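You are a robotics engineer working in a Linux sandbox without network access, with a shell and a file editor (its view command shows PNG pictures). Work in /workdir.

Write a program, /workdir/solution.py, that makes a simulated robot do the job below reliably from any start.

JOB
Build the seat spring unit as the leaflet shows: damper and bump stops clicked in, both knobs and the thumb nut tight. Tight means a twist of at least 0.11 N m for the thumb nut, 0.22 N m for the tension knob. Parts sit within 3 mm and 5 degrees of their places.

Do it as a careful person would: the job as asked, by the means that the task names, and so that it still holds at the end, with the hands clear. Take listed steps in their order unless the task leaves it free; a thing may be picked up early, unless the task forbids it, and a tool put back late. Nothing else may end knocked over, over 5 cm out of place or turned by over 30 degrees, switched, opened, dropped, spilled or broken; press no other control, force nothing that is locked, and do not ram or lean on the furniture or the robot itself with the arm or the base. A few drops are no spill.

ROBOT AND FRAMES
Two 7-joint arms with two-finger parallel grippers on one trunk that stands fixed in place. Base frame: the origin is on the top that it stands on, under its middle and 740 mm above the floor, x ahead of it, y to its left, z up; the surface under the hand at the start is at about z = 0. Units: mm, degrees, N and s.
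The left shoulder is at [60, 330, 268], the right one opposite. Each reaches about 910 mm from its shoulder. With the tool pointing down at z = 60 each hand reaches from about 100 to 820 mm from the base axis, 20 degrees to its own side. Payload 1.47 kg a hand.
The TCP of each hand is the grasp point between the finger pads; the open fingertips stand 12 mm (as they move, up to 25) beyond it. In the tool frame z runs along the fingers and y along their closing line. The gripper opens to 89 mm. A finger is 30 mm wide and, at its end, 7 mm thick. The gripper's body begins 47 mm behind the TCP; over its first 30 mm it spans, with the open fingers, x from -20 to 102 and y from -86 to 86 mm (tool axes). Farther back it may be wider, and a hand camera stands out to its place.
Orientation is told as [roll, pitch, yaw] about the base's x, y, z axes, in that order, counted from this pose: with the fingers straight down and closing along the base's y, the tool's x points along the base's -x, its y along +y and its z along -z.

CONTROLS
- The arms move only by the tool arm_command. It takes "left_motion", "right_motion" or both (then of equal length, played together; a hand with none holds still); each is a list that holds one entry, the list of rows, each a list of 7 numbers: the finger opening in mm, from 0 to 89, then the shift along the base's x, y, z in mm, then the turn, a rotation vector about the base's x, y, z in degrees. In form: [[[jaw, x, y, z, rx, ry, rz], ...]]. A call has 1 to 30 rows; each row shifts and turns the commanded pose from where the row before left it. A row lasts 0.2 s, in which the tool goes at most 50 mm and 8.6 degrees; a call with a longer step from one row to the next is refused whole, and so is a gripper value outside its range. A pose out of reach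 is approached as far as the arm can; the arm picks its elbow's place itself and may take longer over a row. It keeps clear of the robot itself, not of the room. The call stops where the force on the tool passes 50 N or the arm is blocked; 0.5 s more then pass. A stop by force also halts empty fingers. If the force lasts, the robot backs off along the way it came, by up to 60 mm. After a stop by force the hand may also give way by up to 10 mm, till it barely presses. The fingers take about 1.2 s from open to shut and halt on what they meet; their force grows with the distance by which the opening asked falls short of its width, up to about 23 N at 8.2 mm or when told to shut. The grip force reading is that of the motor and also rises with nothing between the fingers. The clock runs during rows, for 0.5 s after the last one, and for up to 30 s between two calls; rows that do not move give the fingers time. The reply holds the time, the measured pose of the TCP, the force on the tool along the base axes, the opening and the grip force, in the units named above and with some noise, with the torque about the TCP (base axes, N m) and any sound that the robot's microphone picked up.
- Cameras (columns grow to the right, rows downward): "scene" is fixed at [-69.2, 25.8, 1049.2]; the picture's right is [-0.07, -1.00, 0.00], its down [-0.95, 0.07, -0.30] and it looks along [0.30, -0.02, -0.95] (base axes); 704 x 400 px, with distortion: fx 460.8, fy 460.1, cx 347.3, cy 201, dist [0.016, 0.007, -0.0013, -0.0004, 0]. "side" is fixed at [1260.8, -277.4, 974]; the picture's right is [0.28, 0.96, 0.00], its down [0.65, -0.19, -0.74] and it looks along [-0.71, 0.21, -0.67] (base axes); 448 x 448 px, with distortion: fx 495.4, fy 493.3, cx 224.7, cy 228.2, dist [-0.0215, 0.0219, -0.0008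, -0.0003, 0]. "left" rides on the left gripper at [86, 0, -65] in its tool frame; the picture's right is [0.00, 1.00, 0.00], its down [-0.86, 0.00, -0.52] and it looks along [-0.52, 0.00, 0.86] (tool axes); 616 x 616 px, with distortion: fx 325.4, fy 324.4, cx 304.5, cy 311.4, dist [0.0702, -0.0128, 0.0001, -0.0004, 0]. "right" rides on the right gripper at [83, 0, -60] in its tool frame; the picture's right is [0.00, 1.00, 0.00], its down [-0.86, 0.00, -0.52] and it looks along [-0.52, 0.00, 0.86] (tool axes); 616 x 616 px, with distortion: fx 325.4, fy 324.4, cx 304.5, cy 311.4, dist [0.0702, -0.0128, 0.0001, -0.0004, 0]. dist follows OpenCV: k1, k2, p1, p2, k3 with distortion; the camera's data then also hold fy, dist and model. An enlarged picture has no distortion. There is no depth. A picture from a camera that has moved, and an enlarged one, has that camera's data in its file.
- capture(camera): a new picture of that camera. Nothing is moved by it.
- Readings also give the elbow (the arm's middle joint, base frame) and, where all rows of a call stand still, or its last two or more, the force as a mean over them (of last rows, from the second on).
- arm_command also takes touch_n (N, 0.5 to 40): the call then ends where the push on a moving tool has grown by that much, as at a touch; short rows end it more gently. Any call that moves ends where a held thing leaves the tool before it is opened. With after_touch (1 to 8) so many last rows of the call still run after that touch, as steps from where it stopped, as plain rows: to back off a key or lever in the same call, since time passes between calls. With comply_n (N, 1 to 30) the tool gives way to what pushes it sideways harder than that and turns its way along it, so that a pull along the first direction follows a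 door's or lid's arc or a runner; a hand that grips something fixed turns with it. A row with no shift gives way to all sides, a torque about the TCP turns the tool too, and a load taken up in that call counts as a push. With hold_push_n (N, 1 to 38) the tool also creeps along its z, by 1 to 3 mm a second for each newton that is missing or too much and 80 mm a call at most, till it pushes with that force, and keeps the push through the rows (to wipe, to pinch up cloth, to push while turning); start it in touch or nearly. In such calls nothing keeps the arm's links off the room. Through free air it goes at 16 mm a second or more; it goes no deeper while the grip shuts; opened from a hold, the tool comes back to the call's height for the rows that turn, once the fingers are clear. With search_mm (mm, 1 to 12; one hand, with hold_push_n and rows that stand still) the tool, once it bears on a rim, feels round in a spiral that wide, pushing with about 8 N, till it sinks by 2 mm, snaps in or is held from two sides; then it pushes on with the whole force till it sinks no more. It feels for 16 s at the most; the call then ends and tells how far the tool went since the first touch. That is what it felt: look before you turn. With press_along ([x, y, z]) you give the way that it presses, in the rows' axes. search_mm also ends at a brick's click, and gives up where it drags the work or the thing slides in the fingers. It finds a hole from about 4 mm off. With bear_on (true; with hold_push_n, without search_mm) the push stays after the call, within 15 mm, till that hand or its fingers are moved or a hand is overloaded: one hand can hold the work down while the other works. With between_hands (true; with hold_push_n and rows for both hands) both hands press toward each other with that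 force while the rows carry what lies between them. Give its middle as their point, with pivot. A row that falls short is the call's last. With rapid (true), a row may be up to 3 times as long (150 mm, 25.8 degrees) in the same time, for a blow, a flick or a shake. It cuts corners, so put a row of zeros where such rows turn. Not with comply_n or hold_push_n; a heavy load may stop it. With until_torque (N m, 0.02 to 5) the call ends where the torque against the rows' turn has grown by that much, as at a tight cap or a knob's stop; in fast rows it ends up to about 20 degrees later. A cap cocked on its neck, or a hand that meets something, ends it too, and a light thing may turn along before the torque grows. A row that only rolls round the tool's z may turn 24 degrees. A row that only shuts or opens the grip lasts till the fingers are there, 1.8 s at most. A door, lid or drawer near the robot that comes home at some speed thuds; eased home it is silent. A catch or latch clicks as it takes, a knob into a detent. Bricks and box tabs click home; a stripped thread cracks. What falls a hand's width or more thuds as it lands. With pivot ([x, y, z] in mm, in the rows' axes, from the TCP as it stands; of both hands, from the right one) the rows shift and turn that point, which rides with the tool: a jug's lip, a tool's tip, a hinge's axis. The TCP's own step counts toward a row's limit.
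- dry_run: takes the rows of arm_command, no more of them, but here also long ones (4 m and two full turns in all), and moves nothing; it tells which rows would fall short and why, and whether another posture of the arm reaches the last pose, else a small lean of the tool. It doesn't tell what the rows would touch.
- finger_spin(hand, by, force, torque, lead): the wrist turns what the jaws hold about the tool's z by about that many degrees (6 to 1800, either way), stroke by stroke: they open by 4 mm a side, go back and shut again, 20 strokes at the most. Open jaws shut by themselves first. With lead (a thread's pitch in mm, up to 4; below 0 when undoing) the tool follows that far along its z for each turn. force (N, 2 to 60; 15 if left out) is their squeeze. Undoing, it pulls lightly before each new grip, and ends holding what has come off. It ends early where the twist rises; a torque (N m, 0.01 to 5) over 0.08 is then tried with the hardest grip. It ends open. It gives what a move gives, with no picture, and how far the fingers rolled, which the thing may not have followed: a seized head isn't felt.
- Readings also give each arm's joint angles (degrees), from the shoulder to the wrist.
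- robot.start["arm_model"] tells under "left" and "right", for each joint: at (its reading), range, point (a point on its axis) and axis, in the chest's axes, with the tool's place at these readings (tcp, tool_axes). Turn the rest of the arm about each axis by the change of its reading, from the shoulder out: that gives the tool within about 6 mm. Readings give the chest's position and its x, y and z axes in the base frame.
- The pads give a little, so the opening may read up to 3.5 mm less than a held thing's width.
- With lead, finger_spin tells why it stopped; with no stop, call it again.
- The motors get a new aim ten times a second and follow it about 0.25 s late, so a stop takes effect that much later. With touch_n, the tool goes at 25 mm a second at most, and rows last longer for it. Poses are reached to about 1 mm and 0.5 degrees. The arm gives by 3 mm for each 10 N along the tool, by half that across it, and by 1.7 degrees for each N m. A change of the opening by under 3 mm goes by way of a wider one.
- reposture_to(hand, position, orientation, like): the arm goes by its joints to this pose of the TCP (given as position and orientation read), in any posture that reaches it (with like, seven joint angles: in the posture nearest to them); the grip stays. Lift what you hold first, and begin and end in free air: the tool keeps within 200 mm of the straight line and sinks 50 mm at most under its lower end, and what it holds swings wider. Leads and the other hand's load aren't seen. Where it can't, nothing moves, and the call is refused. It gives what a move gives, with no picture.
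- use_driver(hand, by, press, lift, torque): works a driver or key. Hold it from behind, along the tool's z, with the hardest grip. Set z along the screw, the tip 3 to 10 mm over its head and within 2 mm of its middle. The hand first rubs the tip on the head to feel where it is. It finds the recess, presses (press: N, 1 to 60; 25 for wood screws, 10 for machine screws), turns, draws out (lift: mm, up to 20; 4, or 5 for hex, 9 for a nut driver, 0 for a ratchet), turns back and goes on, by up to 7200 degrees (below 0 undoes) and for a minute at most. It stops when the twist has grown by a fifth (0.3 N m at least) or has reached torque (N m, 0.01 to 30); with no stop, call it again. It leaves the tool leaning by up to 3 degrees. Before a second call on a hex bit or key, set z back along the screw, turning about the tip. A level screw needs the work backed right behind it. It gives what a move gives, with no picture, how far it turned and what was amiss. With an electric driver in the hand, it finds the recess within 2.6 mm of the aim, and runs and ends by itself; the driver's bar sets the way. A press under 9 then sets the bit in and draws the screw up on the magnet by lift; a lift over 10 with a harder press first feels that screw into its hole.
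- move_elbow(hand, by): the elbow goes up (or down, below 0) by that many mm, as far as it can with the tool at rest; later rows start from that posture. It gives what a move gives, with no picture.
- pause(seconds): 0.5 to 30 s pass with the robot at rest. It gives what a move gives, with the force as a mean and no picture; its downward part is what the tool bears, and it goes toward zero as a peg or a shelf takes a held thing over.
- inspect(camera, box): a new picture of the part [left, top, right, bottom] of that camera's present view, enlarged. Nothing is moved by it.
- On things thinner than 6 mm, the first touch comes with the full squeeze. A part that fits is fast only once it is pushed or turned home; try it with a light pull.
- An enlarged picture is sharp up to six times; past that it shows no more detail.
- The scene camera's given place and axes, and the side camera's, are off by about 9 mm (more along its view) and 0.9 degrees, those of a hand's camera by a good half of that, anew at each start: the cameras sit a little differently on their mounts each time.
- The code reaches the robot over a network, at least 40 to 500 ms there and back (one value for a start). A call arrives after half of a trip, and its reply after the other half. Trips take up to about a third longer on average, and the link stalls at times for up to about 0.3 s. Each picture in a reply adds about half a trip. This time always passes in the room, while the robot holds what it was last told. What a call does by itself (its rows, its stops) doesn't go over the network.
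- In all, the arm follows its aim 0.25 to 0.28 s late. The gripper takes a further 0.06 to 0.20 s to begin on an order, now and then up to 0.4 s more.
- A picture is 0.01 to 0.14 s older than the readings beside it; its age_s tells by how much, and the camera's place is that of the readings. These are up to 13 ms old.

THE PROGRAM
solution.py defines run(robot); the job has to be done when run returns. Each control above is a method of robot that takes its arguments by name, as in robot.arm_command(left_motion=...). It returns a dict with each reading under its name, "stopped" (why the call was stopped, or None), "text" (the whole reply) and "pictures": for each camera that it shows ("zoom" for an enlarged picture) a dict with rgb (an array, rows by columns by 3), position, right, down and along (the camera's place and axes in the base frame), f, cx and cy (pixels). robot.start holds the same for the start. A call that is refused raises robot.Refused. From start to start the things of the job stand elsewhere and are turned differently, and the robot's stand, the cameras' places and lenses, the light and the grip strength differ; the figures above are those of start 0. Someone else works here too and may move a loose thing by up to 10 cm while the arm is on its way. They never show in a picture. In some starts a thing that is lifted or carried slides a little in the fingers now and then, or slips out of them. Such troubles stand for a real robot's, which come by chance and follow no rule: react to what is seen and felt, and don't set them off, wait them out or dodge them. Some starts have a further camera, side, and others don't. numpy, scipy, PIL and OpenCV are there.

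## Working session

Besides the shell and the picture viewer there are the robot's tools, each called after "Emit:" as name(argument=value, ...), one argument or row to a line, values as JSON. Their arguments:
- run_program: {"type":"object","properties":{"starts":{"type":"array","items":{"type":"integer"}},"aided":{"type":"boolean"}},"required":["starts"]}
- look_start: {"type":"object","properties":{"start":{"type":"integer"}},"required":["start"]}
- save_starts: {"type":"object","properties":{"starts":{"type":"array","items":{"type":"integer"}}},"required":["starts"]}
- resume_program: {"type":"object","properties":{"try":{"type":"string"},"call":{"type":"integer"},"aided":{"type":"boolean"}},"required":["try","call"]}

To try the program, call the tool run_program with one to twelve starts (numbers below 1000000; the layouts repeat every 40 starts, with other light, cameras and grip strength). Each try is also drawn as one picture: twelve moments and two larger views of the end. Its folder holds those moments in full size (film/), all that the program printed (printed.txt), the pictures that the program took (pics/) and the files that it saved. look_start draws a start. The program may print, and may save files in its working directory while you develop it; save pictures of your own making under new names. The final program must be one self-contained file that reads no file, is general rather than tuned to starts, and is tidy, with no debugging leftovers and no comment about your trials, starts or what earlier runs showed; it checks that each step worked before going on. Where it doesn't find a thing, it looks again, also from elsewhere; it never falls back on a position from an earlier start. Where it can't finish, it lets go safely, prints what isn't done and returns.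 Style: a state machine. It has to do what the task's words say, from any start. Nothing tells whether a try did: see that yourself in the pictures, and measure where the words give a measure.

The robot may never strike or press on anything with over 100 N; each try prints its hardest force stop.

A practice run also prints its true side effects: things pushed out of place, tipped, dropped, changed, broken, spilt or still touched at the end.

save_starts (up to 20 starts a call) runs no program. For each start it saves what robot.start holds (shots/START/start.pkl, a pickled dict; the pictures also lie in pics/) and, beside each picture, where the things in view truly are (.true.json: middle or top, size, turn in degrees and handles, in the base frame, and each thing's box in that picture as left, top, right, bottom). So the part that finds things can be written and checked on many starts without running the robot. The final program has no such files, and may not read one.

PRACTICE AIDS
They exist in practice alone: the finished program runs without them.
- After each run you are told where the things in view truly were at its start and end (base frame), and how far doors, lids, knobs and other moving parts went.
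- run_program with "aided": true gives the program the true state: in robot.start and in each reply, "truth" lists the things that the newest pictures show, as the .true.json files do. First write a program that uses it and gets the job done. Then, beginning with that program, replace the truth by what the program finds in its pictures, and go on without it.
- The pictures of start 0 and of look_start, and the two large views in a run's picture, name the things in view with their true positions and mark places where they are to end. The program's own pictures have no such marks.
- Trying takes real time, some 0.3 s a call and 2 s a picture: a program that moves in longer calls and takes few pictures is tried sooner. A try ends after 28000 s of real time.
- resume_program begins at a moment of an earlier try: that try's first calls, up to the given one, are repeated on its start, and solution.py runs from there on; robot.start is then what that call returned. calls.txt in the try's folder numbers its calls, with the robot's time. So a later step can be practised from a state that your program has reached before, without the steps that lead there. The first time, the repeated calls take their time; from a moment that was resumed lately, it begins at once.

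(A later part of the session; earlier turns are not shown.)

```bash
cd /workdir; ls; wc -l src/*.py; ls runs | tail -15
```

```text
__pycache__
dev
extra.pkl
pics
runs
shots
solution.py
src
src_run013
src_run016
src_run017
src_run020
start0
truth_all.pkl
    97 src/a_head.py
   163 src/b_shapes.py
   118 src/c_parts.py
   225 src/d_view.py
   405 src/e_arm.py
   428 src/f_find.py
   342 src/g_plan.py
   514 src/h_job.py
  2292 total
020_start35
020_start36
020_start38
020_start39
021_start104
021_start106
021_start110
021_start117
021_start119
021_start82
021_start83
021_start84
021_start85
021_start88
021_start93
```

```bash
cd /workdir; cat src/a_head.py src/b_shapes.py src/c_parts.py
```

```text
"""Builds the seat spring unit with two arms, as a state machine.

Lengths are in mm, angles in degrees, forces in N; poses are 4x4 matrices in the base frame.
"""
import functools
import heapq
import itertools
from dataclasses import dataclass

import cv2
import numpy as np
from scipy.spatial.transform import Rotation

HANDS = ("left", "right")
X, Y, Z = np.eye(3)


class Trouble(Exception):
    """A step did not work out; the state machine decides how to go on."""


class Slipped(Trouble):
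    """The part has left the fingers."""


class Declined(Trouble):
    """The robot would not make a move."""


# ---------------------------------------------------------------- poses

def unit(v):
    return v / np.maximum(np.linalg.norm(v, axis=-1, keepdims=True), 1e-9)


def pose(place=(0, 0, 0), turn=(0, 0, 0)):
    """The pose with this place and this rotation vector."""
    m = np.eye(4)
    m[:3, :3] = cv2.Rodrigues(np.radians(np.array(turn, float)))[0]
    m[:3, 3] = place
    return m


def frame(place, axes):
    """The pose with this place and these three axes."""
    return pose(place, Rotation.from_matrix(np.transpose(axes)).as_rotvec(degrees=True))


def apply(m, points):
    return np.asarray(points) @ m[:3, :3].T + m[:3, 3]


def inverse(m):
    return np.linalg.inv(m)


def shifted(m, by):
    return pose(by) @ m


def turn_between(a, b):
    """The rotation vector, in base axes, that turns pose a into pose b."""
    return Rotation.from_matrix(b[:3, :3] @ a[:3, :3].T).as_rotvec(degrees=True)


def blend(a, b, share):
    """The pose so far along the straight way from a to b."""
    return pose(a[:3, 3] + share * (b - a)[:3, 3], share * turn_between(a, b)) @ shifted(a, -a[:3, 3])


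def flat_distance(a, b):
    """How far apart the points are, seen from above."""
    return np.linalg.norm((a - b)[..., :2], axis=-1)


def angle_between(u, v):
    return float(np.degrees(np.arccos(np.clip(unit(u) @ unit(v), -1, 1))))


def bearing(v):
    return float(np.degrees(np.arctan2(v[1], v[0])))


def wrap(angle, period=360):
    return (angle + period / 2) % period - period / 2


def either_way(*sizes):
    return (0, *(sense * size for size in sizes for sense in (1, -1)))


def tool_pose(place, yaw, pitch=0.0, roll=0.0):
    """The tool pose for an orientation as the robot tells it."""
    m = pose(place)
    m[:3, :3] = Rotation.from_euler("xyz", [roll, pitch, yaw], degrees=True).as_matrix() * [-1, 1, -1]
    return m


# ---------------------------------------------------------------- solids

def polygon_distance(corners, points):
    """Signed distance of 2-D points from a polygon, below 0 inside."""
    side = np.roll(corners, -1, 0) - corners
    dx, dy = points[:, :1] - corners[:, 0], points[:, 1:] - corners[:, 1]
    share = np.clip((dx * side[:, 0] + dy * side[:, 1]) / (side ** 2).sum(1), 0, 1)
    gap = np.sqrt(((dx - share * side[:, 0]) ** 2 + (dy - share * side[:, 1]) ** 2).min(1))
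    straddles = (dy >= 0) != (dy >= side[:, 1])
    crosses = straddles & ((dx * side[:, 1] - dy * side[:, 0] < 0) == (side[:, 1] > 0))
    return np.where(crosses.sum(1) % 2, -gap, gap)


def circle(radius, x=0.0, count=32):
    a = np.arange(count) * 2 * np.pi / count
    return np.c_[x + radius * np.cos(a), radius * np.sin(a)]


def plate(length, width, corner=0.0):
    """The anticlockwise outline of a rectangle, with its corners cut off."""
    x, y = length / 2, width / 2
    half = [(x, -y + corner), (x, y - corner), (x - corner, y), (-x + corner, y)] if corner else [(x, -y), (x, y)]
    return np.r_[half, -np.array(half)]


def line_points(a, b, step):
    count = int(np.ceil(np.linalg.norm(b - a) / step))
    share = (np.arange(count)[:, None] + 0.5) / count
    return np.c_[a + share * (b - a), np.tile(unit(b - a), (count, 1))]


class Turned:
    """A solid of revolution, from its anticlockwise (radius, height) profile, with its axis at x."""

    def __init__(self, profile, x=0.0, sides=True):
        self.profile, self.origin, self.sides = np.array(profile, float), x * X, sides
        self.run = np.roll(self.profile, -1, 0) - self.profile
        self.normals = unit(self.run[:, ::-1] * [1, -1])
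        (_, bottom), (radius, top) = self.profile.min(0), self.profile.max(0)
        self.low, self.high = np.array([x - radius, -radius, bottom]), np.array([x + radius, radius, top])
        self.section = self.profile.copy()
        self.section[self.profile[:, 0] == 0, 0] = -radius
        rings = [np.c_[circle(r, x, 24), np.full(24, h)] for r, h in self.profile]
        self.hulls = [np.r_[a, b] for a, b, (out, _) in zip(rings, rings[1:], self.normals) if out > 0.05]

    def distance(self, points):
        p = points - self.origin
        return polygon_distance(self.section, np.c_[np.hypot(p[:, 0], p[:, 1]), p[:, 2]])

    def edges(self, eye, step):
        """Points with their tangents on the rims and flanks that an eye at this place may see."""
        eye = eye - self.origin
        far, toward = np.hypot(*eye[:2]) + 1e-6, np.arctan2(eye[1], eye[0])
        found = []
        for k, (r, h) in enumerate(self.profile):
            if r == 0:
                continue
            count = max(12, int(2 * np.pi * r / step))
            a = (np.arange(count) + 0.5) * 2 * np.pi / count
            facing = self.normals[[k - 1, k]] @ np.array([far * np.cos(a) - r, np.full(count, eye[2] - h)])
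            smooth = self.normals[k - 1] @ self.normals[k] > 0.81
            a = a[(facing > 0).any(0) & ~(smooth & (facing > 0).all(0))] + toward
            found.append(np.c_[r * np.cos(a), r * np.sin(a), h + 0 * a, -np.sin(a), np.cos(a), 0 * a])
            out, up = self.normals[k]
            grazing = (out * r - up * (eye[2] - h)) / (out * far) if out > 0.05 else 2
            if abs(grazing) < 1 and self.sides:
                for a in toward + np.array([-1, 1]) * np.arccos(grazing):
                    lift = np.array([[np.cos(a), np.sin(a), 0], Z])
                    found.append(line_points(self.profile[k] @ lift, (self.profile[k] + self.run[k]) @ lift, step))
        return np.vstack(found) + np.r_[self.origin, 0, 0, 0]


class Slab:
    """A flat solid between two heights: an anticlockwise outline, less the holes in it."""

    def __init__(self, outline, bottom, top, holes=()):
        self.outline, self.holes = np.array(outline, float), holes
        self.low, self.high = np.r_[self.outline.min(0), bottom], np.r_[self.outline.max(0), top]
        ring = np.vstack([np.linspace(a, b, int(np.linalg.norm(b - a) / 25) + 1, endpoint=False)
                          for a, b in zip(self.outline, np.roll(self.outline, -1, 0))])
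        levels = np.linspace(bottom, top, int((top - bottom) / 25) + 2)
        self.hulls = [np.vstack([np.c_[ring, np.full(len(ring), level)] for level in levels])]

    def distance(self, points):
        flat = polygon_distance(self.outline, points[:, :2])
        for hole in self.holes:
            flat = np.maximum(flat, -polygon_distance(hole, points[:, :2]))
        both = np.c_[flat, np.maximum(self.low[2] - points[:, 2], points[:, 2] - self.high[2])]
        return np.linalg.norm(np.maximum(both, 0), axis=1) + np.minimum(both.max(1), 0)

    def edges(self, eye, step):
        found = []
        for ring in (self.outline, *(hole[::-1] for hole in self.holes)):
            closed = np.r_[ring, ring[:1]]
            run = np.diff(closed, axis=0)
            length = np.r_[0, np.cumsum(np.linalg.norm(run, axis=1))]
            count = max(12, int(length[-1] / step))
            at = (np.arange(count) + 0.5) * length[-1] / count
            flat = np.c_[np.interp(at, length, closed[:, 0]), np.interp(at, length, closed[:, 1])]
            way = unit(run)[np.searchsorted(length, at) - 1]
            wall_seen = ((eye[:2] - flat) * way[:, ::-1]) @ [1, -1] > 0
            for height, face_seen in ((self.low[2], eye[2] < self.low[2]), (self.high[2], eye[2] > self.high[2])):
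                found.append(np.c_[flat, height + 0 * at, way, 0 * at][wall_seen | face_seen])
        return np.vstack(found)


class Shape:
    """Solids that form one rigid thing."""

    def __init__(self, *solids):
        self.solids = solids
        self.low, self.high = np.min([s.low for s in solids], 0), np.max([s.high for s in solids], 0)
        self.middle, self.radius = (self.low + self.high) / 2, np.linalg.norm(self.high - self.low) / 2
        self.hulls = [hull for solid in solids for hull in solid.hulls]
        self.corners = np.array(list(itertools.product(*zip(self.low, self.high))))

    def distance(self, points, limit):
        """Signed distance of the points from the shape; it is not worked out beyond the limit."""
        gap = np.full(len(points), float(limit))
        for solid in self.solids:
            near = np.flatnonzero(((points > solid.low - limit) & (points < solid.high + limit)).all(1))
            if len(near):
                gap[near] = np.minimum(gap[near], solid.distance(points[near]))
        return gap

    def hides(self, points, eye):
        """Which of the points this shape hides from the eye."""
        way, far = unit(eye - points) + 1e-9, np.linalg.norm(eye - points, axis=1)
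        hidden = np.zeros(len(points), bool)
        for solid in self.solids:
            bounds = (np.array([solid.low, solid.high])[:, None] - points) / way
            enter, leave = np.maximum(bounds.min(0).max(1), 0), np.minimum(bounds.max(0).min(1), far)
            near = np.flatnonzero((leave > enter) & ~hidden)
            if len(near):
                steps = enter[near, None] + (leave - enter)[near, None] * np.linspace(0.12, 0.98, 16) ** 2
                samples = points[near, None] + steps[..., None] * way[near, None]
                hidden[near] = (solid.distance(samples.reshape(-1, 3)).reshape(len(near), -1) < -0.12).any(1)
        return hidden

    def edges(self, eye, step):
        found = np.vstack([solid.edges(eye, step) for solid in self.solids])
        return found[~self.hides(found[:, :3], eye)]

    def pieces(self):
        return [Shape(solid) for solid in self.solids]

    def spheres(self):
        """Small spheres (x, y, z, radius) along the shape's rims and flanks."""
        eyes = 1000 * np.array([(1, 0, 1), (-1, 0, -1), (0, 1, 1), (0, -1, -1)])
        points = np.vstack([solid.edges(eye, 4)[:, :3] for solid in self.solids for eye in eyes])
        points = points[np.unique(np.round(points / (self.radius / 12 + 5)), axis=0, return_index=True)[1]]
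        return np.c_[points, np.full(len(points), 0.5)]

    def filling(self):
        """Spheres (x, y, z, radius) in the shape's thick places, and points along its rims and flanks."""
        grid = np.stack(np.meshgrid(*np.linspace(self.low, self.high, 8).T), -1).reshape(-1, 3)
        depth = -self.distance(grid, 1)
        return np.r_[np.c_[grid, depth][depth > 2], self.spheres * [1, 1, 1, 0]]


# ---------------------------------------------------------------- the things of the job

PLATE_TOP, POST_X, POST_TOP, STOP_X, ROD_TOP = 12, 100, 127, 48, 122
POST = [(0, PLATE_TOP), (5, PLATE_TOP), (5, POST_TOP - 1.5), (4, POST_TOP), (0, POST_TOP)]
BOSS = [(3.6, 5), (8.8, 5), (8.8, 24), (3.6, 24)]
STAR = circle(1, count=48) * (20.2 + 1.45 * np.cos(np.arange(48) * np.pi / 4))[:, None]

BASE = Shape(Slab(plate(280, 100, 12), 0, PLATE_TOP, [circle(4.5, STOP_X), circle(4.5, -STOP_X)]),
             Turned(POST, POST_X), Turned(POST, -POST_X),
             Turned([(13.5, PLATE_TOP), (19, PLATE_TOP), (19, 26), (15.5, 26), (13.5, 24)]))
POST_END = Shape(Slab(plate(30, 30), POST_TOP - 4, POST_TOP - 2))  # where a part may perch on a post or on the rod
RACK = Shape(Slab(plate(164, 104, 4), 0, 18))
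REST = Shape(Slab(plate(124, 14), 0, 12), *(Slab(plate(14, 56) + (x, 0), 0, 12) for x in (-69, 69)))
LEAFLET = Shape(Slab([(0, 0), (193, 0), (151, 265)], -210, 210))
BOARD, BOARD_IN_LEAFLET = Shape(Slab(plate(302, 420) + (154, 0), -3, 0)), pose(turn=60 * Z) @ pose(turn=-90 * X)
COLUMN = Shape(Turned([(0, 0), (64, 0), (64, 10), (48, 12), (50, 170), (75, 230), (75, 330), (0, 330)]))
CLAMP = Shape(Turned([(0, 0), (50, 0), (50, 65), (35, 90), (0, 90)]), Slab(plate(200, 56) - (20, 0), 85, 120))
POLE = Shape(Turned([(0, 0), (35, 0), (35, 1200), (0, 1200)], -20))


@dataclass(frozen=True)
class Kind:
    """A kind of part. Its frame lies in the middle of its lower end, with z up as it is mounted."""
    name: str
    colour: str
    shape: Shape
    tilts: tuple  # how far it is tilted in the ways that it can lie other than upright
    band: tuple  # where the fingers take it: from and to which height, and how wide it is there
    seats: tuple  # how far along the base its places are
    height: float  # how high above the table it sits when mounted
    entry: float  # the height at which it meets its hole, post or rod

    @property
    def core(self):
        """The middle of that piece of it which has its colour."""
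        return 27 * Z if self.colour == "blue" else self.shape.middle


def turned(*profile):
    return Shape(Turned(profile))


POSTS = (POST_X, -POST_X)
DAMPER = Kind("damper", "blue",
              turned((0, 0), (12, 0), (13, 1.3), (13, 52), (10, 55), (5, 55), (5, 74), (9, 74), (9, 77), (4, 77),
                     (4, 108), (3, 110), (0, 110)), (90,), (1, 52, 26), (0,), PLATE_TOP, 26)
STOP = Kind("bump stop", "black",
            turned((0, 0), (2.8, 0), (4, 1.6), (4, 8.5), (12, 8.5), (12, 28.5), (8, 45), (5, 47), (0, 47)),
            (90, 180), (8.5, 28.5, 24), (STOP_X, -STOP_X), 3.5, PLATE_TOP)
CUP = Kind("spring cup", "yellow", turned((5.7, 0), (25, 0), (25, 5), (15, 5), (15, 16), (12, 19), (5.7, 19)),
           (133, 180), (5, 16, 30), POSTS, PLATE_TOP, POST_TOP)
SPRING = Kind("spring", "red", turned((16, 0), (22, 0), (22, 72), (16, 72)),
              (90,), (0, 72, 44), POSTS, 17, POST_TOP)
BRACKET = Kind("bracket", "green",
               Shape(Slab(plate(256, 48, 10), 0, 5, [circle(10.4, POST_X), circle(10.4, -POST_X), circle(4.6)]),
                     Turned(BOSS, STOP_X), Turned(BOSS, -STOP_X)), (), (0, 5, 48), (0,), 89, ROD_TOP)
BUSH = Kind("guide bush", "white",
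            turned((5.8, 0), (8.7, 0), (9.9, 1.8), (9.9, 14), (15, 14), (15, 27), (14, 28), (5.8, 28)),
            (68, 90, 180), (14, 27, 30), POSTS, 80, POST_TOP)
KNOB = Kind("tension knob", "black",
            Shape(Turned([(5.8, 0), (10, 0), (10, 12), (5.8, 12)]), Slab(STAR, 12, 21.7),
                  Turned([(0, 21.7), (6, 23.2), (0, 23.2)], sides=False)),
            (52, 90, 180), (12, 22, 39), POSTS, 108, POST_TOP)
BUFFER = Kind("rubber buffer", "orange",
              turned((4.6, 1), (5.6, 0), (12, 0), (14, 2), (14, 10), (12, 12), (5.6, 12), (4.6, 11)),
              (90,), (1, 11.5, 28), (0,), 94, ROD_TOP)
NUT = Kind("thumb nut", "yellow", turned((4.4, 0), (9, 0), (9, 5), (14.1, 5), (14.1, 17), (4.4, 17)),
           (45, 90, 180), (5, 17, 28), (0,), 106, ROD_TOP)
LEAFLET_ORDER = (DAMPER, STOP, CUP, SPRING, BRACKET, BUSH, KNOB, BUFFER, NUT)
FURNITURE = {"rack": (RACK, "white"), "rest": (REST, "wood")}
CLICKING = (DAMPER, STOP)
THREADS = {KNOB: (1.5, 0.22, 9.5), NUT: (1.25, 0.11, 7.5)}  # pitch, twist in N m that counts as tight, length


@dataclass(eq=False)
class Thing:
    name: str
    shape: Shape
    pose: np.ndarray
    kind: Kind = None
    seat: float = None  # how far along the base it sits, once it is on its post or in its hole
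    fast: bool = False  # whether it has clicked in or is screwed tight
    home: bool = False  # whether it is all the way there, and fast if it has to be
    sure: bool = False  # whether it is known well enough how it lies

    @property
    def middle(self):
        return apply(self.pose, self.shape.middle)

    @property
    def tilt(self):
        return angle_between(self.pose[:3, 2], Z)

    @property
    def top(self):
        return apply(self.pose, self.shape.corners)[:, 2].max()

    def hides(self, points, eye):
        back = inverse(self.pose)
        return self.shape.hides(apply(back, points), apply(back, eye))


def clearance(things, centres, radii, limit=30):
    """For each set of spheres, how far it keeps from the things; it is not worked out beyond the limit."""
    points, sizes = centres.reshape(-1, 3), np.broadcast_to(radii, centres.shape[:-1]).ravel()
    gap, reach = np.full(len(points), float(limit)), limit + radii.max()
    low, high = points.min(0, initial=np.inf) - reach, points.max(0, initial=-np.inf) + reach
    for thing in things:
        corners = apply(thing.pose, thing.shape.corners)
        least, most = corners.min(0), corners.max(0)
        if (least < high).all() and (most > low).all():
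            outside = np.maximum(np.maximum(least - points, points - most), 0)
            near = np.flatnonzero((outside ** 2) @ np.ones(3) < (limit + sizes) ** 2)
            if len(near):
                distance = thing.shape.distance(apply(inverse(thing.pose), points[near]), limit + sizes[near].max())
                gap[near] = np.minimum(gap[near], distance - sizes[near])
    return gap.reshape(centres.shape[:-1]).min(-1)
```

```bash
cd /workdir; cat src/d_view.py
```

```text
# ---------------------------------------------------------------- pictures

HUES = dict(red=(-12, 12, 0.4), orange=(14, 31, 0.5), wood=(30, 41, 0.3), yellow=(36, 66, 0.5), green=(110, 160, 0.25),
            blue=(200, 240, 0.3))


class View:
    """A picture from an arm's camera, with the tool's pose at that moment."""

    def __init__(self, picture, arm):
        self.rgb, self.arm, self.tool = np.ascontiguousarray(picture["rgb"]), arm, arm.pose
        self.hand = np.r_[finger_spheres(arm.width), hand_spheres(arm.width)]
        self.focal = np.array([picture["f"], picture.get("fy", picture["f"])])
        self.centre = np.array([picture["cx"], picture["cy"]]) - 0.5
        self.dist = np.array(picture.get("dist", np.zeros(5)), float)
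        self.size = np.array(self.rgb.shape[1::-1])

    @property
    def pose(self):
        return self.tool @ self.arm.mount

    @property
    def eye(self):
        return self.pose[:3, 3]

    def behind_hand(self, points):
        """Which of the points the hand hides."""
        eye = self.arm.mount[:3, 3]
        sight, centres = apply(inverse(self.tool), points) - eye, self.hand[:, :3] - eye
        far = np.linalg.norm(sight, axis=1)[:, None]
        along = np.clip(sight @ centres.T / far, 0, far)
        squares = (centres ** 2).sum(1) - 2 * along * (sight @ centres.T) / far + along ** 2
        return (squares < self.hand[:, 3] ** 2).any(1)

    def pixels(self, local):
        """Where points, given in the camera's frame, lie in the picture."""
        x, y = np.moveaxis(np.clip(local[..., :2] / np.maximum(local[..., 2:], 1e-3), -1.6, 1.6), -1, 0)
        k1, k2, p1, p2, k3 = self.dist
        r = x * x + y * y
        gain = 1 + r * (k1 + r * (k2 + r * k3))
        bent = [x * gain + 2 * p1 * x * y + p2 * (r + 2 * x * x), y * gain + p1 * (r + 2 * y * y) + 2 * p2 * x * y]
        return np.stack(bent, -1) * self.focal + self.centre

    def project(self, points):
        return self.pixels(apply(inverse(self.pose), points))

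    def shows(self, pixels, margin=1):
        return ((pixels >= margin) & (pixels <= self.size - 1 - margin)).all(-1)

    def rays(self, pixels):
        matrix = np.array([[self.focal[0], 0, self.centre[0]], [0, self.focal[1], self.centre[1]], [0, 0, 1]])
        flat = cv2.undistortPoints(np.array(pixels, float).reshape(-1, 1, 2), matrix, self.dist)[:, 0]
        return unit(np.c_[flat, np.ones(len(flat))] @ self.pose[:3, :3].T)

    def on_level(self, pixels, height):
        """The points at this height that the pixels show."""
        rays = self.rays(pixels)
        return self.eye + rays * ((height - self.eye[2]) / np.minimum(rays[:, 2:], -0.05))

    def scale(self, point):
        """Pixels per mm at this point."""
        return self.focal[0] / max(apply(inverse(self.pose), point)[2], 20)

    def worth(self, points):
        """Pixels per mm of the table at these points, in the way in which it is foreshortened."""
        sight = self.eye - points
        return self.focal[0] * sight[..., 2] / (sight ** 2).sum(-1)

    def sees(self, points, things):
        """Which of the points lie in the picture and are hidden neither by the hand nor by one of the things."""
        seen = self.shows(self.project(points), 12) & ~self.behind_hand(points)
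        for thing in things:
            seen[seen] = ~thing.hides(points[seen], self.eye)
        return seen

    def silhouette(self, shape, place, mask=None):
        """Marks the pixels that the shape covers."""
        mask = np.zeros(self.rgb.shape[:2], np.uint8) if mask is None else mask
        for hull in shape.hulls:
            local = apply(inverse(self.pose) @ place, hull)
            if (local[:, 2] > 10).sum() > 2:
                corners = cv2.convexHull(np.round(8 * self.pixels(local[local[:, 2] > 10])).astype(np.int32))
                cv2.fillConvexPoly(mask, corners, 1, shift=3)
        return mask

    def free(self, things=()):
        """Marks the pixels that neither the hand nor one of the things covers."""
        mask = np.zeros(self.rgb.shape[:2], np.uint8)
        for thing in things:
            self.silhouette(thing.shape, thing.pose, mask)
        return (cv2.dilate(mask, np.ones((5, 5))) == 0) & self.past_hand

    def covered(self, shape):
        """Marks the pixels that the known things of this shape cover."""
        return ~self.free([thing for thing in self.arm.things if thing.shape is shape]) & self.past_hand

    def past_hand(self):
        coarse = np.stack(np.meshgrid(*(np.arange(3.5, size, 8) for size in self.size)), -1)
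        hidden = self.behind_hand(self.eye + 300 * self.rays(coarse)).reshape(coarse.shape[:2]).astype(np.uint8)
        return cv2.resize(cv2.dilate(hidden, np.ones((3, 3))), tuple(self.size), interpolation=cv2.INTER_NEAREST) == 0

    def hsv(self):
        """Hue, saturation and brightness, with the table's colour as grey of brightness 1."""
        smooth = cv2.GaussianBlur(self.rgb.astype(np.float32), (0, 0), max(0.6, self.focal[0] / 1000))
        hue, saturation, value = cv2.split(cv2.cvtColor(smooth / np.float32(self.arm.white), cv2.COLOR_RGB2HSV))
        table = value[(saturation < 0.05) & (value > 90) & (value < 225) & self.free(self.arm.things)]
        return np.float16([wrap(hue - 150) + 150, saturation, value / (np.median(table) if len(table) > 3000 else 145)])

    @functools.lru_cache(24)
    def coloured(self, colour):
        """Marks the pixels that have this colour."""
        hue, saturation, value = np.float32(self.hsv)
        if colour == "white":  # in the hand's shadow it is grey, which stands out only against the green bracket
            return (saturation < 0.25) & (value > np.where(self.covered(BRACKET.shape), 0.5, 1.2))
        if colour == "black":
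            plate_shows = self.covered(BASE)
            plate_value = np.median(value[plate_shows]) if plate_shows.any() else 0
            return (saturation < 0.25) & (value < np.where(plate_shows, 0.7 * plate_value, 0.62))
        low, high, least = HUES[colour]
        glare = (colour == "yellow") & (self.rgb[..., :2].min(2) > 235) & (saturation > 0.14) & (hue > low) & (hue < 80)
        return glare | (hue > low) & (hue < high) & (saturation > least - 0.2 * (value > 1.45)) & (value > 0.15)

    @functools.lru_cache(8)
    def blurred(self, blur):
        return np.log(cv2.GaussianBlur(self.rgb.astype(np.float32), (0, 0), blur) + 40)

    def sample(self, pixels, blur):
        """The picture's colours at these pixels, on a scale that makes dark and bright edges alike."""
        picture = self.blurred(2 ** (round(2 * np.log2(max(blur, 0.7))) / 2))
        grid = np.asarray(pixels, np.float32).reshape(len(pixels), -1, 2)
        colours = cv2.remap(picture, grid, None, cv2.INTER_LINEAR, borderMode=cv2.BORDER_REPLICATE)
        return colours.reshape(*pixels.shape[:-1], 3)


class Outline:
    """The edges that a shape shows in one view, and the picture's edges that answer to them."""

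    def __init__(self, view, shape, place, screens=(), step=None):
        self.view = view
        self.scale = view.scale(apply(place, shape.middle))
        edges = shape.edges(apply(inverse(place), view.eye), step or max(shape.radius / 45, 1.5 / self.scale))
        points = apply(place, edges[:, :3])
        pixels = view.project(points)
        along = view.project(points + 0.2 * edges[:, 3:] @ place[:3, :3].T) - pixels
        keep = view.shows(pixels, 3) & ~view.behind_hand(points)
        for screen in screens:
            keep[keep] = ~screen.hides(points[keep], view.eye)
        self.share_seen = keep.mean() if len(keep) else 0.0
        self.points, self.pixels, self.normals = edges[keep, :3], pixels[keep], unit(along[keep, ::-1] * [1, -1])

    def contrast(self, pixels, blur):
        """How strongly the colour changes across the model's edges, if they lay at these pixels (0 to 1)."""
        across = self.normals[:, None] * max(blur, 0.8)
        change = self.view.sample(pixels + across, blur) - self.view.sample(pixels - across, blur)
        change = np.linalg.norm(change, axis=-1)
        return change / (change + 0.2)

    def best_shift(self, reach):
        """The shift in the picture, of up to so many mm, that lays the outline on the most edges."""
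        shift, span = np.zeros(2), reach * self.scale
        while True:
            pitch = max(span / 10, 0.5)
            steps = np.arange(-span, span + 1e-6, pitch)
            tries = shift + np.stack(np.meshgrid(steps, steps), -1).reshape(-1, 2)
            shift = tries[self.contrast(self.pixels[:, None] + tries, 0.6 * pitch).mean(0).argmax()]
            span = 2 * pitch
            if pitch < max(0.3 * self.scale, 0.6):
                return shift

    def match(self, reach):
        """Finds for each point the likeliest edge within so many mm; gives its offset and its strength."""
        span = max(reach * self.scale, 2.5)
        steps = np.linspace(-span, span, 25)
        blur = max(span / 10, 0.1 * self.scale)
        strength = self.contrast(self.pixels[:, None] + steps[:, None] * self.normals[:, None], blur)
        before, here, after = strength[:, :-2], strength[:, 1:-1], strength[:, 2:]
        worth = here * (here >= before) * (here > after) * np.exp(-1.5 * (steps[1:-1] / span) ** 2)
        best = np.arange(len(worth)), worth.argmax(1)
        bend = np.minimum(before[best] - 2 * here[best] + after[best], -1e-6)
        nudge = np.clip(0.5 * (before[best] - after[best]) / bend, -0.5, 0.5)
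        return steps[1:-1][best[1]] + nudge * (steps[1] - steps[0]), here[best] * (worth[best] > 0)


def align(views, shape, model, spread, reaches, screens=(), start=0.0):
    """Fits parameters so that the shape's edges lie on those in the views.

    model(x, view) gives the shape's pose. `spread` tells how far each parameter may be from its start. Gives the
    parameters and how well the edges are borne out, from 0 to 1.
    """
    spread = np.array(spread, float)
    start = start + 0 * spread
    x, support = start.copy(), 0.0
    for reach in reaches:
        found = []
        for view in views:
            outline = Outline(view, shape, model(x, view), screens)
            if len(outline.points) >= 8:
                found.append((outline, *outline.match(reach)))
        if not found:
            return x, 0.0

        def misses(x):
            parts = []
            for outline, offset, _ in found:
                pixels = outline.view.project(apply(model(x, outline.view), outline.points))
                parts.append((((pixels - outline.pixels) * outline.normals).sum(1) - offset) / outline.scale)
            return np.concatenate(parts)

        strength = np.concatenate([s for _, _, s in found])
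        grain = np.concatenate([np.full(len(s), 0.08 + 0.3 / o.scale) for o, _, s in found])
        miss = misses(x)
        slopes = np.stack([(misses(x + 1e-3 * d) - miss) / 1e-3 for d in np.diag(spread)], 1)
        change = np.zeros(len(x))
        for width in np.geomspace(1, 0.25, 6) * reach:
            left = miss + slopes @ change
            weight = strength ** 2 / (1 + (left / np.maximum(width, grain)) ** 2) ** 2 / grain ** 2
            change = -np.linalg.solve((slopes.T * weight) @ slopes + np.eye(len(x)),
                                      (slopes.T * weight) @ miss + (x - start) / spread)
        x = x + change * spread
        support = float(np.mean((abs(miss + slopes @ change) < 2.5 * grain) * np.minimum(strength / 0.25, 1)))
    return x, support
```

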